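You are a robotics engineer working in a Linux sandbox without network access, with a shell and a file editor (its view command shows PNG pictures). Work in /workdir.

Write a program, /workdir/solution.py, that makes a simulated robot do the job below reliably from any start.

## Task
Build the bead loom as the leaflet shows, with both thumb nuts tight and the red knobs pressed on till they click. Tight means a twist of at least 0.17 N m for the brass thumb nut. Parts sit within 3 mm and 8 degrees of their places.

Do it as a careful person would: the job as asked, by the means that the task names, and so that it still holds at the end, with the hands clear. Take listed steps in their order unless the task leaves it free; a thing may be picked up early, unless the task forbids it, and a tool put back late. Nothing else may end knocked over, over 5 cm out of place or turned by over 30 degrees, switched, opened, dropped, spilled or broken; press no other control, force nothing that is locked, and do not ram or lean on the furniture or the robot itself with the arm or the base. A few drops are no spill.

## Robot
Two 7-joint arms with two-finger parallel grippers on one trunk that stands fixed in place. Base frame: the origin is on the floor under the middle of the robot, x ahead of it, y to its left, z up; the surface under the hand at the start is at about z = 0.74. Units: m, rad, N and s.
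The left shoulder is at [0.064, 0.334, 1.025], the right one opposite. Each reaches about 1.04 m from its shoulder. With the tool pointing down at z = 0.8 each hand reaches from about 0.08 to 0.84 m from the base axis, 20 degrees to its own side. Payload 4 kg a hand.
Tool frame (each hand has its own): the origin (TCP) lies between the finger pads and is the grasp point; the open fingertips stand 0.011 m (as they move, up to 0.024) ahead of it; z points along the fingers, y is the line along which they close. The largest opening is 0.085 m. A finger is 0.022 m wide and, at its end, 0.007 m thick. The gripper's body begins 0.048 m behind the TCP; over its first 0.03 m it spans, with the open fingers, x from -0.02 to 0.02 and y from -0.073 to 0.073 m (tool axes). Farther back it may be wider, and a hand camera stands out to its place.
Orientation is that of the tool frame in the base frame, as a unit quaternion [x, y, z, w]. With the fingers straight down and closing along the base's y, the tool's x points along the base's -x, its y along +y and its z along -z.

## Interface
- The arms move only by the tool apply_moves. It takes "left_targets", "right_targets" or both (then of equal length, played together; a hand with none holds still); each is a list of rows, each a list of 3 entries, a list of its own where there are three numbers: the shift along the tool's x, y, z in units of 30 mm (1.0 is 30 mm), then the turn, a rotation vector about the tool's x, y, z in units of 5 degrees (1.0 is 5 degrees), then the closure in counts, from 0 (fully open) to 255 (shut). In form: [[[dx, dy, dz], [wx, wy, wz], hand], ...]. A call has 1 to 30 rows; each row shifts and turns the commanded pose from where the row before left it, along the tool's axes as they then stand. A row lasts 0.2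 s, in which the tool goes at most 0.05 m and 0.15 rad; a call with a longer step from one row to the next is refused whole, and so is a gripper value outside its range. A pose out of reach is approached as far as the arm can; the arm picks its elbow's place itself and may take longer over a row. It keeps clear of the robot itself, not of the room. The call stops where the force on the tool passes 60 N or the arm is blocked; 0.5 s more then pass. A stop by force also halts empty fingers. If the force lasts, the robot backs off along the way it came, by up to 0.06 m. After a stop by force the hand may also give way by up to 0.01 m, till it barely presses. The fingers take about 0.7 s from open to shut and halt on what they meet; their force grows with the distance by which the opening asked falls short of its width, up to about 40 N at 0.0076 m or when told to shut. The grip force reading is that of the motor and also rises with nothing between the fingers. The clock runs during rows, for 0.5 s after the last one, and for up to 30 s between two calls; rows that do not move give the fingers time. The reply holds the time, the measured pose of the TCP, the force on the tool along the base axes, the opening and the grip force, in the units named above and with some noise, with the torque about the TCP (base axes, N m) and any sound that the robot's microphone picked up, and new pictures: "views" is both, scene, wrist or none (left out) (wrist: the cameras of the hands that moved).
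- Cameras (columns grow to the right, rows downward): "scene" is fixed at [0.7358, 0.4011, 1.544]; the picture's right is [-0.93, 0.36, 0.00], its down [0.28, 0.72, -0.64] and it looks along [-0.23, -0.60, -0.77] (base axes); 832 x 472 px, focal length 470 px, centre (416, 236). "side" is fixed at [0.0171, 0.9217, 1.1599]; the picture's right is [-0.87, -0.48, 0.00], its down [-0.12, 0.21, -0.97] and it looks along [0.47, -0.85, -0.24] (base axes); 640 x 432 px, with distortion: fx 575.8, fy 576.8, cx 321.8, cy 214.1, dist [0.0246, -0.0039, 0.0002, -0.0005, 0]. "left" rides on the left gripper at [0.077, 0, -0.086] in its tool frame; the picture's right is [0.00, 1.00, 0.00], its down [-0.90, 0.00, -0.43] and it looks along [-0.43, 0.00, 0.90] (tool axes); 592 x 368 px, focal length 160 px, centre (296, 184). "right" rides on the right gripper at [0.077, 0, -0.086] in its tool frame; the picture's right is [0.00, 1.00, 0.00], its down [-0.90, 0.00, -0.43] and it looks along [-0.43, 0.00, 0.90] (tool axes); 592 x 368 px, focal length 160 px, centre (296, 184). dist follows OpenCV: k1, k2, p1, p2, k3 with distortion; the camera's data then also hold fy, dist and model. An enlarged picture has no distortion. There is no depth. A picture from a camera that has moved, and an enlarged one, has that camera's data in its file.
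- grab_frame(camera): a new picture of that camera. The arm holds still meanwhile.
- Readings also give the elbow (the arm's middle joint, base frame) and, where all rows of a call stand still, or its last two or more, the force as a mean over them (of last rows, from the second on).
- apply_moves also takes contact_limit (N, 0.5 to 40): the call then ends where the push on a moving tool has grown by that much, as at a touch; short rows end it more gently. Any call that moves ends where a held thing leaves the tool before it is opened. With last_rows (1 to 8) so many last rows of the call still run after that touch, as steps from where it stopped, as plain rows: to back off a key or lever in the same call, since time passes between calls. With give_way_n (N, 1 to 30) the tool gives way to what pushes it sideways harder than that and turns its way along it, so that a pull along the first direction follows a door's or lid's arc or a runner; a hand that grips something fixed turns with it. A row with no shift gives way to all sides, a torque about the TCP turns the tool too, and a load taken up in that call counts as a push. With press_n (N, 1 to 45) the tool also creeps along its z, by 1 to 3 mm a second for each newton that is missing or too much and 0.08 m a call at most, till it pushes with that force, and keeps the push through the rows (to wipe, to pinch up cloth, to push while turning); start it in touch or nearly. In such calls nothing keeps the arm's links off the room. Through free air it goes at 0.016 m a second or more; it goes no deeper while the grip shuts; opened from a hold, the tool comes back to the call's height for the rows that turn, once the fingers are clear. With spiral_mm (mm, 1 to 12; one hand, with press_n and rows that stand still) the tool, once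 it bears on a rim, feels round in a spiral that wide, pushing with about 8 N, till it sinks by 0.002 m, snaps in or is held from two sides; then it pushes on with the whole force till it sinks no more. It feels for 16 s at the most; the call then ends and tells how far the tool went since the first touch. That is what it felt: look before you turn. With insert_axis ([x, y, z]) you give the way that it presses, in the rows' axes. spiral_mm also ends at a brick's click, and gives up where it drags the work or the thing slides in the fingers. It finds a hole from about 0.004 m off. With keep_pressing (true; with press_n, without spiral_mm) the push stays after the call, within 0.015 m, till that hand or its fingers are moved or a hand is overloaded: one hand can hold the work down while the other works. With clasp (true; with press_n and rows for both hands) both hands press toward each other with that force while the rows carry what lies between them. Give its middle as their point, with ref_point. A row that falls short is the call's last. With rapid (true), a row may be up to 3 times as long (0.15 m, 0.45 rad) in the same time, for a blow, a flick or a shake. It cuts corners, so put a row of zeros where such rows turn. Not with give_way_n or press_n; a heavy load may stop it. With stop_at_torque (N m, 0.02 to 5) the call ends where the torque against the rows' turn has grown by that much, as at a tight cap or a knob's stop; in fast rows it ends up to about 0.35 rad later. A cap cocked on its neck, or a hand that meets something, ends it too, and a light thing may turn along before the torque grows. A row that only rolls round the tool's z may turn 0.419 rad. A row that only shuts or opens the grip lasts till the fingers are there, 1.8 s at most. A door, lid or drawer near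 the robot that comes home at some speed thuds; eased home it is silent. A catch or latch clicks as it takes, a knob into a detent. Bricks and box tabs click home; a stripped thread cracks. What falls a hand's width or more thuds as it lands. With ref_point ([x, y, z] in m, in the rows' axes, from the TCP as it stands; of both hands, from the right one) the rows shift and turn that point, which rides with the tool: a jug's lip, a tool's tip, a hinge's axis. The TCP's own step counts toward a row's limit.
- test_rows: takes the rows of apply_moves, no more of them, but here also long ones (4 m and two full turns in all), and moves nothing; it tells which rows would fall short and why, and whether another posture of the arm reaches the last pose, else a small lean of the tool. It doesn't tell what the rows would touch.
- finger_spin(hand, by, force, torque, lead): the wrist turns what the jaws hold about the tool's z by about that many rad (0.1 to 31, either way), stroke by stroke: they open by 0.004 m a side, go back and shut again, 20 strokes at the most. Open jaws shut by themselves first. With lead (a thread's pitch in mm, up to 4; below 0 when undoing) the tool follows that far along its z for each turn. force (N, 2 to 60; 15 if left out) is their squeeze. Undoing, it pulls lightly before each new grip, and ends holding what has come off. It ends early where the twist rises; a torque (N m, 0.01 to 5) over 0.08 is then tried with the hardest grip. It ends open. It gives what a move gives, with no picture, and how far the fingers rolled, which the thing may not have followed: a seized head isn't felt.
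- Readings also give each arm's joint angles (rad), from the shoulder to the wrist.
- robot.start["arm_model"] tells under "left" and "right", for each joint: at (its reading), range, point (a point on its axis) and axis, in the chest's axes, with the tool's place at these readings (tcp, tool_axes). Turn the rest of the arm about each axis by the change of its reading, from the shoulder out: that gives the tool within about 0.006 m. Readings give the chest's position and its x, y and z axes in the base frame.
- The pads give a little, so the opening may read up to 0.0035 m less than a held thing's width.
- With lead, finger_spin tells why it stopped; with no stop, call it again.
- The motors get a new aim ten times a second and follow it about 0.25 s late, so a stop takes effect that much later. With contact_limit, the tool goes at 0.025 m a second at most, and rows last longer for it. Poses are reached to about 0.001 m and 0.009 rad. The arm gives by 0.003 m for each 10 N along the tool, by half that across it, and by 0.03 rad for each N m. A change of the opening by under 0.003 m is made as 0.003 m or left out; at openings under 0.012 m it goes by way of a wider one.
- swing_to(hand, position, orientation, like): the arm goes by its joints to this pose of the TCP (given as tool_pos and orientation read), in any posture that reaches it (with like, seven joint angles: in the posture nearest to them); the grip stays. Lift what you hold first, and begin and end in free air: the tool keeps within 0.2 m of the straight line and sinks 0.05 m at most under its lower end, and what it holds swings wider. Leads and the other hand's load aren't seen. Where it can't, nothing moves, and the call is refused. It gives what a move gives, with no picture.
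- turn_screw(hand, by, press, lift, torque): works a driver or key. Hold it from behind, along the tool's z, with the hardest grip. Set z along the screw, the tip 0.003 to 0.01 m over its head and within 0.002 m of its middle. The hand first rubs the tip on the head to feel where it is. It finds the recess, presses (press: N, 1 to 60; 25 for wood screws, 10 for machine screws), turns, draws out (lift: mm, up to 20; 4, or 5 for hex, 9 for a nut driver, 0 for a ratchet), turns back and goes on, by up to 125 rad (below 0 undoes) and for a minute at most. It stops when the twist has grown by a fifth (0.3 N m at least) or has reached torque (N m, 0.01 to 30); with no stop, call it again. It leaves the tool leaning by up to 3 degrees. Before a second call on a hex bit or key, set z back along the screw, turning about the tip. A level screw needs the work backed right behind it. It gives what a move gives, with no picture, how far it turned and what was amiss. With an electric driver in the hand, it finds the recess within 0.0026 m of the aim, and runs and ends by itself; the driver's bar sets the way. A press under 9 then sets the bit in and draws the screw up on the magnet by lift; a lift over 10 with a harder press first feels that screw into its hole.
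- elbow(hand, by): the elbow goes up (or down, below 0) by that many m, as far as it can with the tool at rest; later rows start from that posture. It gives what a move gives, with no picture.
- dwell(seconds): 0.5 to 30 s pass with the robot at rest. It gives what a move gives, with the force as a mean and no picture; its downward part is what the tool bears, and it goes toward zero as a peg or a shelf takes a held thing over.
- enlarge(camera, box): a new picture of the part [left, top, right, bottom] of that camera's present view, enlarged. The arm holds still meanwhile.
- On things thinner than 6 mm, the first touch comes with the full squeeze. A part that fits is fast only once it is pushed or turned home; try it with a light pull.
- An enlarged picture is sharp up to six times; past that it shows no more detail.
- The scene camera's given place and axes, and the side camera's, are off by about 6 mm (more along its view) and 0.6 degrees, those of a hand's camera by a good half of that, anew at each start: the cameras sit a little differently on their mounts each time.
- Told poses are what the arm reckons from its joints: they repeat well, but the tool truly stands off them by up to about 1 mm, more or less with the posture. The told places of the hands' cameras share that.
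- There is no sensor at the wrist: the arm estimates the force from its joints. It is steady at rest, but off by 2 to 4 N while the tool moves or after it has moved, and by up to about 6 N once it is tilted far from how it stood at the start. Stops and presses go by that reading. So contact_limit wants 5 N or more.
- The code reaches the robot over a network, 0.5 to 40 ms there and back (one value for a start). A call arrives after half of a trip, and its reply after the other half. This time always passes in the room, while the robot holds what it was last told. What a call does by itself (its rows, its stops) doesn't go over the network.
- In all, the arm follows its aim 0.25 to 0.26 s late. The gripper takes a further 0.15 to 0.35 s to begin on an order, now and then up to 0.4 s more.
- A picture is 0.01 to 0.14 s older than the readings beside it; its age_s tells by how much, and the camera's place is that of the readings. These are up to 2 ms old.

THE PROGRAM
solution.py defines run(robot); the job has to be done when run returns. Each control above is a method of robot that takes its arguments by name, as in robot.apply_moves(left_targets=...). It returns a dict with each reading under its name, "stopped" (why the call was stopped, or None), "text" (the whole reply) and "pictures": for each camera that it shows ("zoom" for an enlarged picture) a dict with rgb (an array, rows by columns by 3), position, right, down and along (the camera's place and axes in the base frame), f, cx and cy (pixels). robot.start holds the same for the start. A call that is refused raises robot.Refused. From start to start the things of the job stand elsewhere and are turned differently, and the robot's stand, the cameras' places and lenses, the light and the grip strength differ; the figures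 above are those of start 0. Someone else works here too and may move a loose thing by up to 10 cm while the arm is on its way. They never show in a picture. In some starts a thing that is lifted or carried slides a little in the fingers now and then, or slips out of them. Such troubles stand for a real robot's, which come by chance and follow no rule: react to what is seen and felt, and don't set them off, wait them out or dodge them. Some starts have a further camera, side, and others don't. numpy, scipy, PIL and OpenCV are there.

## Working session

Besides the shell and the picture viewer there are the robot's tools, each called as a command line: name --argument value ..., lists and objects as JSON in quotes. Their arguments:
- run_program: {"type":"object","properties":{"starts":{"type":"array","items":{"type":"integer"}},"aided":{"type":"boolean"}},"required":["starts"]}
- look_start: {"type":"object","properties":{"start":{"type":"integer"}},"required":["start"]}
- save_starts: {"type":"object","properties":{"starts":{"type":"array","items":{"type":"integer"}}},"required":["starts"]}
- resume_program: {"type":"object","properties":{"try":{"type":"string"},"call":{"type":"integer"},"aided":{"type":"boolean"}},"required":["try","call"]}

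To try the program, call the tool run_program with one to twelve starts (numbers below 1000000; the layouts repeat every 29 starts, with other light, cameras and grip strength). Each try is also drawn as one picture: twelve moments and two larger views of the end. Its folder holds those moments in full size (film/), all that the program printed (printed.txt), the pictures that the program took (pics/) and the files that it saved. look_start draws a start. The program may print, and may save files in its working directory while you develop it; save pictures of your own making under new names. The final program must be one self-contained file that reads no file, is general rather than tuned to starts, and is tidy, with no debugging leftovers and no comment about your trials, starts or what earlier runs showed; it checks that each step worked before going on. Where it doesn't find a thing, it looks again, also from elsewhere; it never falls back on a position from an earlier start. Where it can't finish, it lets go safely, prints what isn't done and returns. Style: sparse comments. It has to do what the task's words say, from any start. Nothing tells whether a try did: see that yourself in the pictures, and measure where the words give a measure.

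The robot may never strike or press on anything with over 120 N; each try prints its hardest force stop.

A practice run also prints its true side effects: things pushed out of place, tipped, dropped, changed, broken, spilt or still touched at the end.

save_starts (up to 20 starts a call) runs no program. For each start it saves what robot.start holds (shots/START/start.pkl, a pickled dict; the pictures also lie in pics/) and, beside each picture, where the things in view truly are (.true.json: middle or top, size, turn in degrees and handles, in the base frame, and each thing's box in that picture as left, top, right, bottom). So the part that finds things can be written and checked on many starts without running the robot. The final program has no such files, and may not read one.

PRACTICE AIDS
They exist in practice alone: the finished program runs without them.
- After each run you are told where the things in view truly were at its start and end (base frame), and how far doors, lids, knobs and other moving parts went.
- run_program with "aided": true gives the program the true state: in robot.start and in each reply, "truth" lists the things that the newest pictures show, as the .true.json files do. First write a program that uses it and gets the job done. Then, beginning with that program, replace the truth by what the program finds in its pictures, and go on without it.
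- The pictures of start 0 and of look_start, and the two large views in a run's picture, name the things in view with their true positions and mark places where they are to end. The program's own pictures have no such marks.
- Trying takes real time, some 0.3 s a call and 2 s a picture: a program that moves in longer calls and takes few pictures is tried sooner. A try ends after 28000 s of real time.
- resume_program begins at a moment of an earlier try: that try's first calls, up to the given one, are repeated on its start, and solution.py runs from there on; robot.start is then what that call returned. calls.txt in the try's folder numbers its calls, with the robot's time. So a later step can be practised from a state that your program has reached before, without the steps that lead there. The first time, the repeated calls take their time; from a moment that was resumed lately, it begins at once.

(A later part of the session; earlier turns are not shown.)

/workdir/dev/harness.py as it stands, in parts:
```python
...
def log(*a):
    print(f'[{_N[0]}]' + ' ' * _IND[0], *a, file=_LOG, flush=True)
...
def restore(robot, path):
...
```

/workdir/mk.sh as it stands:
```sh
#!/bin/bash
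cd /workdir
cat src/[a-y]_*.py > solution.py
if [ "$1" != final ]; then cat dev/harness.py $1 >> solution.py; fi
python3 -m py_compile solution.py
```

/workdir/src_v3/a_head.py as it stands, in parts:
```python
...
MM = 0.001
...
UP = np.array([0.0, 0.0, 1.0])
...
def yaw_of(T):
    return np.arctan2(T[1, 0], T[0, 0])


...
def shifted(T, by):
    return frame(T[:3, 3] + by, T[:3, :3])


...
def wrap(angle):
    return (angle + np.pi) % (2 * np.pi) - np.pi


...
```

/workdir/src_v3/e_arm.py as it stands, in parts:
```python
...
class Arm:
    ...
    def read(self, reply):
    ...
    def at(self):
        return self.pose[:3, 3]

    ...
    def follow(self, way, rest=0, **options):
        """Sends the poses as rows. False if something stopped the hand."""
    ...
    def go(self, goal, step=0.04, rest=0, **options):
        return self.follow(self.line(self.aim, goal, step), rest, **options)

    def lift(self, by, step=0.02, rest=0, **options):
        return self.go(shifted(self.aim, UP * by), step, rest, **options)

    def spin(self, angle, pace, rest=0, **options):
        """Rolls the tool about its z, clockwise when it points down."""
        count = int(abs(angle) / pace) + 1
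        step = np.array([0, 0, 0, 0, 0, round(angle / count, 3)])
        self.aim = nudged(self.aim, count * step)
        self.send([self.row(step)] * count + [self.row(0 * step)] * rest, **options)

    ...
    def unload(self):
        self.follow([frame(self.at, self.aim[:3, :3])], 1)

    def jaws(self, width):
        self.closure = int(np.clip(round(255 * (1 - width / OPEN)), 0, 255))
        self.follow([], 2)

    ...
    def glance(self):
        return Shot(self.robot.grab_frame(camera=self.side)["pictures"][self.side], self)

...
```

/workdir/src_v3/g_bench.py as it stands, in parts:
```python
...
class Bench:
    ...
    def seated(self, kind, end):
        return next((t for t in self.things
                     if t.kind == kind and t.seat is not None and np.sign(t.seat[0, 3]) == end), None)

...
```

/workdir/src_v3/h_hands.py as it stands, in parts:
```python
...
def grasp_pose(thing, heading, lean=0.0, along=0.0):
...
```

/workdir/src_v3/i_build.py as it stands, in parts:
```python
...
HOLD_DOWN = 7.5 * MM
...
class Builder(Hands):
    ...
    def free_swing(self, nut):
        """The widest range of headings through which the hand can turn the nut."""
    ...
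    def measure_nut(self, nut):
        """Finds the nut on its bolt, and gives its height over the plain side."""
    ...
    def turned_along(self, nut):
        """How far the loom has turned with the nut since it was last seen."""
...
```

View /workdir/tmp/a.png

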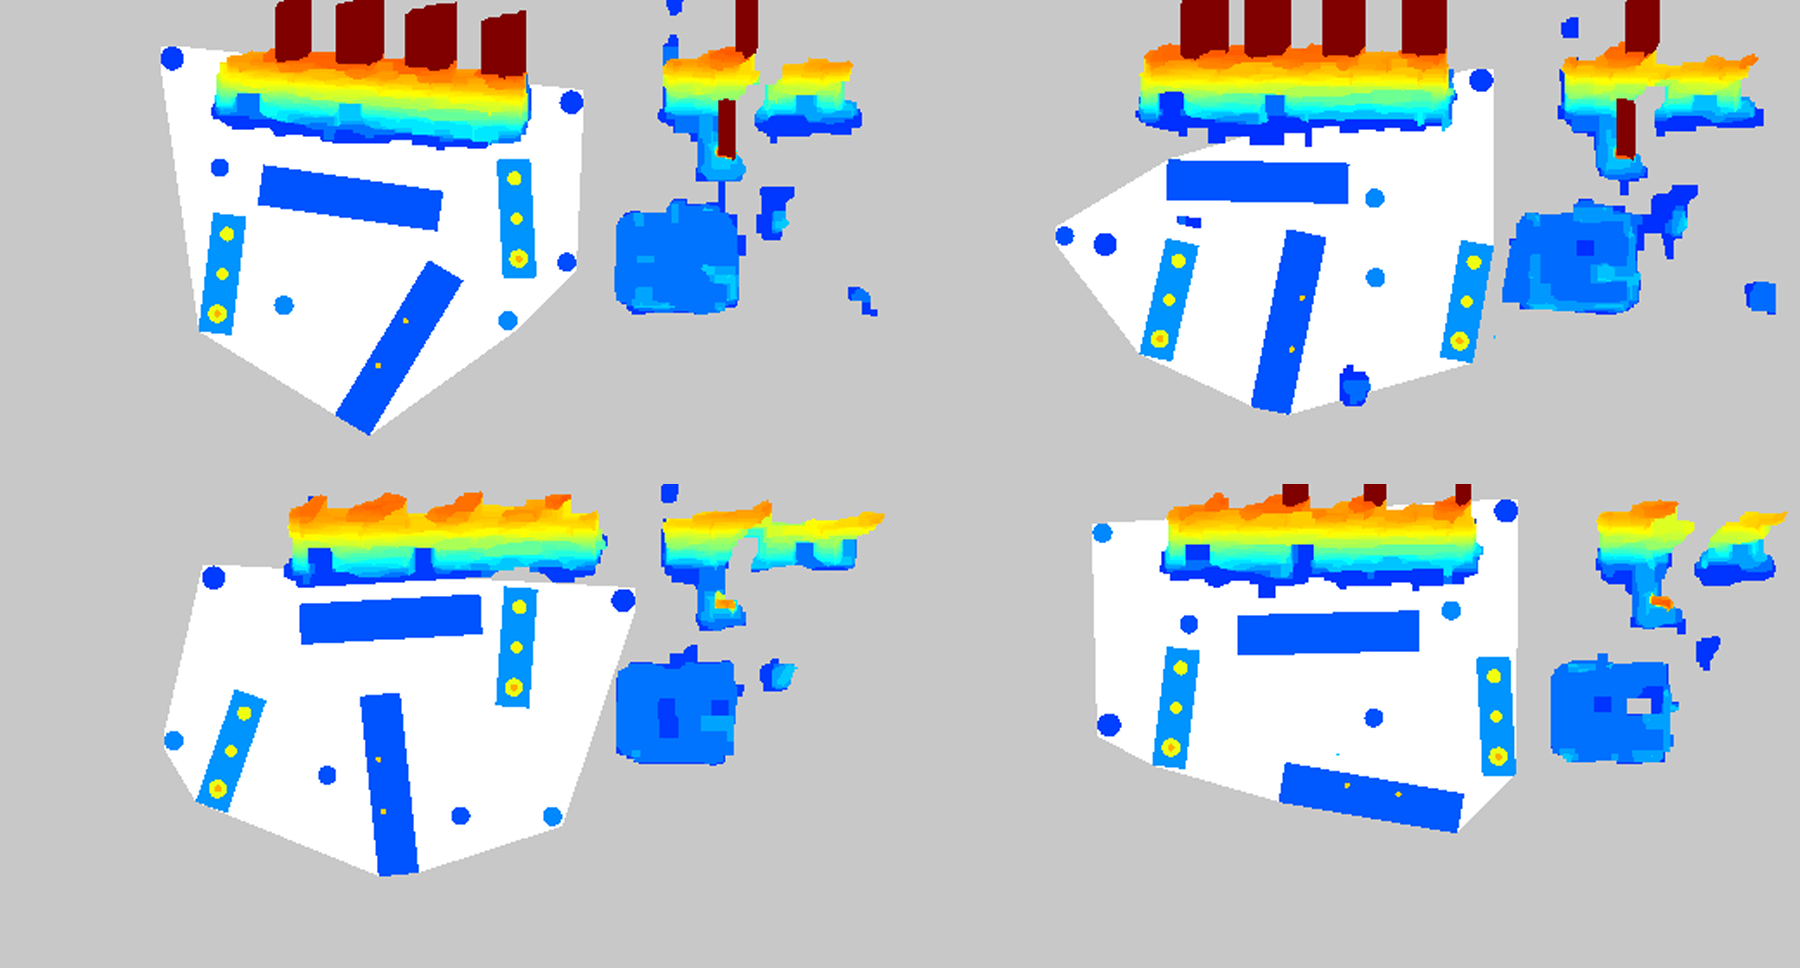

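```bash
cd /workdir && cat tmp/ed.py; awk -F'[][]' '($2>=395 && $2<=421)' runs/030_start4/log.txt | grep -v "  miss\|settle\|     -> (" | cut -c1-420; cat > dev/t.py <<'E'
def main(robot):
    b = restore(robot, '/workdir/runs/030_start4/state_0420_step.pkl')
    arm, nut = b.right, b.seated('nut', -1)
    last, first = b.free_swing(nut)
    b.measure_nut(nut)
    grip = grasp_pose(nut, first)
    arm.go(shifted(grip, UP * MM), 0.006, rest=1)
    y0, z0 = yaw_of(arm.pose), arm.at[2]
    def rd(tag, n=4):
        T = [arm.torque[2]]
        for _ in range(n - 1):
            arm.follow([], 1); T.append(arm.torque[2])
        log('EXP', tag, 'aim %.3f yaw %.3f z %.1f Fz %.1f' % (wrap(y0 - yaw_of(arm.aim)), wrap(y0 - yaw_of(arm.pose)), (arm.at[2] - z0) * 1000, arm.force[2]), np.array(T), 'mean %.3f' % np.mean(T))
    rd('open', 8)
    T = []
    for _ in range(6):
        arm.follow([], 12); T.append(arm.torque[2])
    log('EXP 12 rows', np.array(T)); T = []
    for _ in range(6):
        arm.read(robot.dwell(seconds=2)); T.append(arm.torque[2])
    log('EXP dwell', np.array(T))
    for a in (0.035, 0.035, 0.035, -0.009, -0.035, -0.06):
        arm.spin(a, 0.02, rest=3); rd(f'open spin {a}')
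    for z in (0.0075, -0.0075):
        arm.lift(z, 0.003, rest=2); rd(f'open lift {z}')
    arm.jaws(0); rd('shut')
    arm.lift(-HOLD_DOWN, 0.003, rest=2); rd('pressed')
    for i in range(16):
        arm.spin(0.0175, 0.02, rest=2); rd('spin')
        if i % 4 == 3: log('EXP along', b.turned_along(nut))
    for i in range(4):
        arm.spin(-0.009, 0.02, rest=2); rd('back')
    arm.unload(); rd('unloaded'); arm.jaws(0.035); rd('open')
E
./mk.sh dev/t.py
```

```text
def edit(p,*pairs):
    p='/workdir/'+p; s=open(p).read()
    for a,b in pairs:
        assert s.count(a)==1,(p,a,s.count(a)); s=s.replace(a,b)
    open(p,'w').write(s)
def between(p,a,b,new):
    p='/workdir/'+p; s=open(p).read(); i=s.index(a); j=s.index(b,i+1) if b else len(s)
    open(p,'w').write(s[:i]+new+s[j:])
[395]     fit plain #69 share 0.88 n 192 [ 494.6 -284.7  832. ] yaw 78.8 ax [-0.  0.] d [ 0.22  0.98 -0.19] [-0.  0. -6.]
[395]     -> -0.002
[397]    turned_along nut[ 500. -324.  850.]
[398]     fit plain #70 share 0.94 n 162 [ 495.4 -284.2  832.2] yaw 78.7 ax [-0. -0.] d [ 0.42  0.38 -0.07] [-0. -0.  3.]
[398]     -> 0.0009341
[398]    -> False
[403]   stroke nut[ 501. -324.  850.] 4.7
[405]      > apply_moves {'stop_at_torque': 0.26} ['stopped in row 12 (right hand): the torque grew by the amount asked; the commanded pose is now the measured one'] t 617.2 [0.4996, -0.3249, 0.8698] F [0.5, 0.7, -0.7] T [-0.26, -0.08, -0.08] w 0.024
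[405]    turned_along nut[ 501. -324.  850.]
[406]     fit plain #71 share 0.80 n 155 [ 495.  -285.5  832.2] yaw 79.1 ax [0. 0.] d [0.71 0.19 0.01] [ 0.  0. -1.]
[406]     -> -0.006757
[406]    try_twist
[413]     -> 0.24
[413]    -> True
[417]   measure_nut nut[ 500. -325.  850.]
[417]    measure_loom -0.038
[419]     fit plain #72 share 0.75 n 298 [ 495.2 -285.8  832.2] yaw 78.9 ax [-0. -0.] d [-0.27 -0.19 -0.03] [ 0. -0. -3.]
[420]    fit nut #73 share 0.94 n 85 [ 500.1 -325.5  844.1] yaw -1.1 ax [0. 0.] d [-0.08  0.11  0.01] [-0.  0.  0.]
[420]    -> -9.114e-05
[420] step nut 1
[420]  put_on nut 1
[420]   fetch nut
[420]    pick right nut[746. -19. 746.] (4.029,0.08727,0.25,0,0.014,0.015)
```

resume_program --try "030_start4" --call 420

```text
start 4: the program ran to its end; ended at 781 s after 155 calls; force stops 0; side effects: none; picture: runs/031_start4/film.png
truly, at the start (base frame, m): bolted loom side middle [0.495, -0.281, 0.801], turned 80.0 degrees; plain loom side middle [0.731, -0.224, 0.746], turned -88.0 degrees; oak spacer tube middle [0.683, -0.006, 0.8], turned -98.0 degrees; spring comb middle [0.626, 0.001, 0.8], turned -98.0 degrees; warp roller middle [0.568, 0.009, 0.812], turned -98.0 degrees; black ratchet disc middle [0.6, 0.097, 0.744], turned 51.0 degrees; oak spacer tube middle [0.67, -0.46, 0.8], turned -87.0 degrees; spring comb middle [0.612, -0.463, 0.8], turned -87.0 degrees; warp roller middle [0.554, -0.466, 0.812], turned -87.0 degrees; black ratchet disc middle [0.91, -0.476, 0.744], turned -115.0 degrees; brass thumb nut middle [0.746, -0.018, 0.745], turned 148.0 degrees; red roller knob middle [0.878, 0.107, 0.75], turned 119.0 degrees; brass thumb nut middle [0.611, -0.285, 0.745], turned -164.0 degrees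; red roller knob middle [0.766, -0.397, 0.75], turned 174.0 degrees; oak parts rack middle [0.612, -0.463, 0.758], turned -87.0 degrees; gold barrel bead middle [0.604, -0.586, 0.749], turned -110.0 degrees
truly, at the end (base frame, m): bolted loom side middle [0.496, -0.285, 0.801], turned 79.0 degrees; plain loom side middle [0.496, -0.285, 0.838], turned 78.0 degrees; oak spacer tube middle [0.515, -0.25, 0.792], turned -102.0 degrees; spring comb middle [0.496, -0.21, 0.792], turned -150.0 degrees; warp roller middle [0.522, -0.179, 0.804], turned -100.0 degrees; black ratchet disc middle [0.6, 0.097, 0.744], turned 51.0 degrees; oak spacer tube middle [0.5, -0.324, 0.792], turned -90.0 degrees; spring comb middle [0.468, -0.355, 0.792], turned -53.0 degrees; warp roller middle [0.48, -0.393, 0.804], turned -132.0 degrees; black ratchet disc middle [0.91, -0.476, 0.744], turned -115.0 degrees; brass thumb nut middle [0.746, -0.018, 0.745], turned 148.0 degrees; red roller knob middle [0.878, 0.107, 0.75], turned 119.0 degrees; brass thumb nut middle [0.5, -0.325, 0.849], turned 172.0 degrees; red roller knob middle [0.766, -0.397, 0.75], turned 174.0 degrees; oak parts rack middle [0.612, -0.463, 0.758], turned -87.0 degrees; gold barrel bead middle [0.604, -0.586, 0.749], turned -110.0 degrees
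real 726 s; []
```

```bash
cd /workdir && grep "EXP\|fit nut" runs/031_start4/log.txt | cut -c1-200; grep -h "dwell" runs/031_start4/log.txt | head -2 | cut -c1-300
```

```text
[423]  fit nut #1 share 0.92 n 85 [ 500.3 -325.4  843.7] yaw -1.0 ax [0. 0.] d [-0.21  0.37  0.5 ] [-0.  0.  0.]
[431] EXP open aim -0.005 yaw 0.000 z 0.2 Fz 0.9 [-0.04 -0.05 -0.02 -0.04 -0.03 -0.04 -0.03 -0.03] mean -0.035
[437] EXP 12 rows [-0.03 -0.06 -0.03 -0.07 -0.05 -0.06]
[443] EXP dwell [-0.05 -0.04 -0.04 -0.06 -0.05 -0.03]
[447] EXP open spin 0.035 aim 0.031 yaw 0.030 z 0.2 Fz 0.4 [-0.12 -0.11 -0.1  -0.1 ] mean -0.107
[451] EXP open spin 0.035 aim 0.067 yaw 0.070 z 0.2 Fz 0.2 [0.07 0.07 0.07 0.08] mean 0.073
[455] EXP open spin 0.035 aim 0.103 yaw 0.105 z 0.2 Fz 0.3 [0.06 0.04 0.07 0.05] mean 0.055
[459] EXP open spin -0.009 aim 0.094 yaw 0.097 z 0.2 Fz 0.0 [0.09 0.07 0.07 0.09] mean 0.080
[463] EXP open spin -0.035 aim 0.058 yaw 0.061 z 0.3 Fz 1.0 [-0.15 -0.15 -0.15 -0.14] mean -0.147
[467] EXP open spin -0.06 aim -0.002 yaw -0.002 z 0.5 Fz -1.5 [-0.09 -0.09 -0.09 -0.09] mean -0.090
[471] EXP open lift 0.0075 aim -0.002 yaw -0.002 z 7.2 Fz -0.7 [-0.15 -0.14 -0.13 -0.12] mean -0.135
[475] EXP open lift -0.0075 aim -0.002 yaw -0.002 z 0.2 Fz 0.1 [ 0.01  0.   -0.03 -0.01] mean -0.007
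[479] EXP shut aim -0.002 yaw -0.002 z 0.3 Fz 0.1 [-0.04  0.01  0.04 -0.01] mean 0.000
[483] EXP pressed aim -0.002 yaw -0.002 z 0.2 Fz 14.0 [-0.01 -0.03 -0.01  0.  ] mean -0.013
[487] EXP spin aim 0.016 yaw 0.011 z 0.1 Fz 13.6 [0.17 0.15 0.13 0.14] mean 0.148
[491] EXP spin aim 0.034 yaw 0.030 z -0.1 Fz 14.3 [0.22 0.03 0.05 0.08] mean 0.095
[495] EXP spin aim 0.052 yaw 0.044 z -0.2 Fz 13.8 [0.21 0.2  0.18 0.14] mean 0.183
[499] EXP spin aim 0.070 yaw 0.064 z -0.3 Fz 12.9 [0.2  0.16 0.16 0.14] mean 0.165
[500] EXP along 0.004935444983826365
[504] EXP spin aim 0.088 yaw 0.081 z -0.6 Fz 12.7 [0.17 0.15 0.09 0.09] mean 0.125
[508] EXP spin aim 0.106 yaw 0.098 z -0.7 Fz 12.9 [0.16 0.13 0.11 0.08] mean 0.120
[512] EXP spin aim 0.124 yaw 0.119 z -0.8 Fz 13.6 [0.2  0.17 0.14 0.11] mean 0.155
[516] EXP spin aim 0.142 yaw 0.139 z -0.9 Fz 13.7 [0.16 0.14 0.12 0.08] mean 0.125
[517] EXP along 0.000669824876317282
[521] EXP spin aim 0.160 yaw 0.155 z -1.0 Fz 11.8 [0.24 0.18 0.16 0.15] mean 0.182
[525] EXP spin aim 0.178 yaw 0.170 z -1.0 Fz 11.5 [0.1  0.07 0.05 0.06] mean 0.070
[529] EXP spin aim 0.196 yaw 0.191 z -1.0 Fz 11.4 [0.16 0.15 0.08 0.06] mean 0.113
[533] EXP spin aim 0.214 yaw 0.207 z -1.1 Fz 11.5 [0.17 0.18 0.13 0.12] mean 0.150
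[534] EXP along 0.007648138413293815
[538] EXP spin aim 0.232 yaw 0.229 z -1.2 Fz 12.0 [0.25 0.16 0.14 0.14] mean 0.173
[542] EXP spin aim 0.250 yaw 0.238 z -1.2 Fz 12.1 [0.14 0.1  0.08 0.06] mean 0.095
[546] EXP spin aim 0.268 yaw 0.263 z -1.4 Fz 12.2 [0.15 0.11 0.1  0.08] mean 0.110
[550] EXP spin aim 0.286 yaw 0.277 z -1.6 Fz 12.1 [0.15 0.15 0.08 0.1 ] mean 0.120
[551] EXP along 0.0007796362162899584
[555] EXP back aim 0.277 yaw 0.277 z -1.6 Fz 12.2 [-0.02 -0.04 -0.02 -0.03] mean -0.028
[559] EXP back aim 0.268 yaw 0.270 z -1.8 Fz 12.4 [-0.11 -0.11 -0.08 -0.1 ] mean -0.100
[563] EXP back aim 0.259 yaw 0.264 z -1.8 Fz 12.5 [-0.13 -0.12 -0.11 -0.1 ] mean -0.115
[567] EXP back aim 0.250 yaw 0.251 z -1.9 Fz 10.1 [-0.16 -0.18 -0.17 -0.13] mean -0.160
[571] EXP unloaded aim 0.250 yaw 0.250 z -1.9 Fz 0.6 [-0.14 -0.11 -0.1  -0.12] mean -0.117
[575] EXP open aim 0.250 yaw 0.250 z -1.9 Fz 0.5 [-0.12 -0.08 -0.09 -0.08] mean -0.093
[443] EXP dwell [-0.05 -0.04 -0.04 -0.06 -0.05 -0.03]
```

```bash
cd /workdir; cat > dev/t.py <<'E'
def main(robot):
    b = restore(robot, '/workdir/runs/030_start4/state_0420_step.pkl')
    arm, nut = b.right, b.seated('nut', -1)
    last, first = b.free_swing(nut)
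    b.measure_nut(nut)
    log('EXP', [t for t in robot.truth if 'nut' in t['name']])
    grip = grasp_pose(nut, first)
    arm.go(shifted(grip, UP * MM), 0.006, rest=1)
    y0, z0 = yaw_of(arm.pose), arm.at[2]
    def rd(tag, n=2):
        T = [arm.torque[2]]
        for _ in range(n - 1):
            arm.follow([], 1); T.append(arm.torque[2])
        arm.glance()
        tr = [(t['name'][:5], t.get('yaw_deg', t.get('turn', [v for k, v in t.items() if 'deg' in k or 'turn' in k or 'yaw' in k]))) for t in robot.truth if ('nut' in t['name'] and t['centre'][2] > .8) or 'plain' in t['name']]
        log('EXP', tag, 'aim %.1f yaw %.1f z %.1f Fz %.1f w %.1f' % (np.degrees(wrap(y0 - yaw_of(arm.aim))), np.degrees(wrap(y0 - yaw_of(arm.pose))), (arm.at[2] - z0) * 1000, arm.force[2], arm.width * 1000), np.array(T), tr)
    rd('open')
    arm.jaws(0); rd('shut'); log('EXP', arm.text)
    arm.lift(-HOLD_DOWN, 0.003, rest=2); rd('pressed')
    for i in range(24):
        arm.spin(0.052, 0.06); rd('spin')
    arm.unload(); rd('unloaded'); arm.jaws(0.035); rd('open')
E
./mk.sh dev/t.py
```

```text
(no output)
```

resume_program --try "030_start4" --call 420 --aided true

```text
start 4: the program ran to its end; ended at 678 s after 90 calls; force stops 0; side effects: none; picture: runs/032_start4/film.png
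truly, at the start (base frame, m): bolted loom side middle [0.495, -0.281, 0.801], turned 80.0 degrees; plain loom side middle [0.731, -0.224, 0.746], turned -88.0 degrees; oak spacer tube middle [0.683, -0.006, 0.8], turned -98.0 degrees; spring comb middle [0.626, 0.001, 0.8], turned -98.0 degrees; warp roller middle [0.568, 0.009, 0.812], turned -98.0 degrees; black ratchet disc middle [0.6, 0.097, 0.744], turned 51.0 degrees; oak spacer tube middle [0.67, -0.46, 0.8], turned -87.0 degrees; spring comb middle [0.612, -0.463, 0.8], turned -87.0 degrees; warp roller middle [0.554, -0.466, 0.812], turned -87.0 degrees; black ratchet disc middle [0.91, -0.476, 0.744], turned -115.0 degrees; brass thumb nut middle [0.746, -0.018, 0.745], turned 148.0 degrees; red roller knob middle [0.878, 0.107, 0.75], turned 119.0 degrees; brass thumb nut middle [0.611, -0.285, 0.745], turned -164.0 degrees; red roller knob middle [0.766, -0.397, 0.75], turned 174.0 degrees; oak parts rack middle [0.612, -0.463, 0.758], turned -87.0 degrees; gold barrel bead middle [0.604, -0.586, 0.749], turned -110.0 degrees
truly, at the end (base frame, m): bolted loom side middle [0.506, -0.285, 0.801], turned 68.0 degrees; plain loom side middle [0.506, -0.285, 0.838], turned 68.0 degrees; oak spacer tube middle [0.531, -0.254, 0.792], turned -112.0 degrees; spring comb middle [0.52, -0.211, 0.792], turned -161.0 degrees; warp roller middle [0.551, -0.186, 0.804], turned -112.0 degrees; black ratchet disc middle [0.6, 0.097, 0.744], turned 51.0 degrees; oak spacer tube middle [0.503, -0.324, 0.792], turned -100.0 degrees; spring comb middle [0.465, -0.349, 0.792], turned -63.0 degrees; warp roller middle [0.47, -0.388, 0.804], turned -143.0 degrees; black ratchet disc middle [0.91, -0.476, 0.744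], turned -115.0 degrees; brass thumb nut middle [0.746, -0.018, 0.745], turned 148.0 degrees; red roller knob middle [0.878, 0.107, 0.75], turned 119.0 degrees; brass thumb nut middle [0.503, -0.325, 0.849], turned 143.0 degrees; red roller knob middle [0.766, -0.397, 0.75], turned 174.0 degrees; oak parts rack middle [0.612, -0.463, 0.758], turned -87.0 degrees; gold barrel bead middle [0.604, -0.586, 0.749], turned -110.0 degrees
real 144 s; []
```

```bash
cd /workdir && grep "EXP\|finger_f" runs/032_start4/log.txt | cut -c1-300
```

```text
[423] EXP [{'name': 'brass thumb nut', 'centre': [0.746, -0.018, 0.745], 'size': [0.025, 0.025, 0.011], 'yaw': 148.0, 'tilt': 0, 'foot_top_z': [0.74, 0.751]}, {'name': 'brass thumb nut', 'centre': [0.5, -0.325, 0.849], 'size': [0.025, 0.025, 0.011], 'yaw': 179.0, 'tilt': 0, 'foot_top_z': [0.844, 0.8
[426] EXP open aim -0.3 yaw -0.0 z 0.1 Fz 0.9 w 35.2 [-0.04 -0.03] [('plain', [79.0]), ('brass', [179.0])]
[429] EXP shut aim -0.3 yaw 0.0 z 0.3 Fz 0.6 w 24.4 [0.17 0.14] [('plain', [79.0]), ('brass', [179.0])]
[429] EXP time: 638.0
left_finger_force: 0.1
right_finger_force: 32.9
[432] EXP pressed aim -0.3 yaw -0.1 z 0.2 Fz 16.2 w 24.4 [0.11 0.12] [('plain', [79.0]), ('brass', [179.0])]
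[435] EXP spin aim 2.7 yaw 2.5 z -0.3 Fz 13.7 w 24.4 [0.24 0.19] [('plain', [79.0]), ('brass', [179.0])]
[438] EXP spin aim 5.7 yaw 5.0 z -0.5 Fz 14.3 w 24.4 [0.25 0.22] [('plain', [79.0]), ('brass', [177.0])]
[441] EXP spin aim 8.6 yaw 8.2 z -0.7 Fz 13.7 w 24.4 [0.32 0.26] [('plain', [79.0]), ('brass', [175.0])]
[444] EXP spin aim 11.6 yaw 11.1 z -0.9 Fz 13.4 w 24.4 [0.33 0.26] [('plain', [79.0]), ('brass', [174.0])]
[447] EXP spin aim 14.6 yaw 13.8 z -1.1 Fz 11.8 w 24.8 [0.24 0.18] [('plain', [79.0]), ('brass', [172.0])]
[450] EXP spin aim 17.6 yaw 17.1 z -1.5 Fz 12.5 w 24.8 [0.24 0.21] [('plain', [79.0]), ('brass', [172.0])]
[453] EXP spin aim 20.6 yaw 20.0 z -1.9 Fz 12.5 w 24.8 [0.19 0.19] [('plain', [79.0]), ('brass', [172.0])]
[456] EXP spin aim 23.5 yaw 23.4 z -2.4 Fz 10.4 w 24.8 [0.2  0.21] [('plain', [79.0]), ('brass', [172.0])]
[459] EXP spin aim 26.5 yaw 26.2 z -2.7 Fz 10.3 w 24.8 [-0.03 -0.02] [('plain', [79.0]), ('brass', [171.0])]
[462] EXP spin aim 29.5 yaw 29.4 z -2.8 Fz 12.4 w 24.8 [-0.01  0.  ] [('plain', [79.0]), ('brass', [168.0])]
[465] EXP spin aim 32.5 yaw 32.4 z -2.8 Fz 12.0 w 24.8 [0.08 0.07] [('plain', [79.0]), ('brass', [165.0])]
[468] EXP spin aim 35.5 yaw 35.3 z -2.8 Fz 11.4 w 24.8 [0.11 0.09] [('plain', [79.0]), ('brass', [162.0])]
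[471] EXP spin aim 38.4 yaw 38.2 z -2.8 Fz 10.7 w 24.8 [0.08 0.02] [('plain', [79.0]), ('brass', [159.0])]
[474] EXP spin aim 41.4 yaw 41.1 z -2.8 Fz 10.3 w 24.8 [0.13 0.15] [('plain', [79.0]), ('brass', [157.0])]
[477] EXP spin aim 44.4 yaw 44.0 z -2.8 Fz 10.1 w 24.8 [0.11 0.08] [('plain', [79.0]), ('brass', [156.0])]
[480] EXP spin aim 47.4 yaw 47.4 z -2.8 Fz 9.8 w 24.8 [0.09 0.08] [('plain', [79.0]), ('brass', [156.0])]
[483] EXP spin aim 50.4 yaw 50.2 z -2.8 Fz 9.9 w 24.4 [0.04 0.05] [('plain', [79.0]), ('brass', [156.0])]
[486] EXP spin aim 53.3 yaw 53.0 z -2.8 Fz 9.2 w 24.4 [0.07 0.05] [('plain', [79.0]), ('brass', [156.0])]
[489] EXP spin aim 56.3 yaw 55.8 z -2.8 Fz 10.2 w 24.0 [0.17 0.14] [('plain', [79.0]), ('brass', [154.0])]
[492] EXP spin aim 59.3 yaw 58.8 z -2.8 Fz 10.4 w 24.4 [0.19 0.17] [('plain', [78.0]), ('brass', [153.0])]
[495] EXP spin aim 62.3 yaw 61.6 z -2.7 Fz 9.3 w 24.4 [0.31 0.33] [('plain', [77.0]), ('brass', [152.0])]
[498] EXP spin aim 65.3 yaw 64.8 z -2.7 Fz 9.2 w 24.4 [0.24 0.23] [('plain', [74.0]), ('brass', [149.0])]
[501] EXP spin aim 68.2 yaw 67.6 z -2.7 Fz 10.2 w 24.4 [0.2  0.18] [('plain', [72.0]), ('brass', [146.0])]
[504] EXP spin aim 71.2 yaw 70.9 z -2.7 Fz 10.3 w 24.4 [0.12 0.12] [('plain', [68.0]), ('brass', [143.0])]
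[507] EXP unloaded aim 71.2 yaw 71.0 z -2.7 Fz 0.5 w 24.4 [0.01 0.01] [('plain', [68.0]), ('brass', [143.0])]
[510] EXP open aim 71.2 yaw 71.5 z -2.7 Fz 1.1 w 35.6 [-0.21 -0.21] [('plain', [68.0]), ('brass', [143.0])]
```

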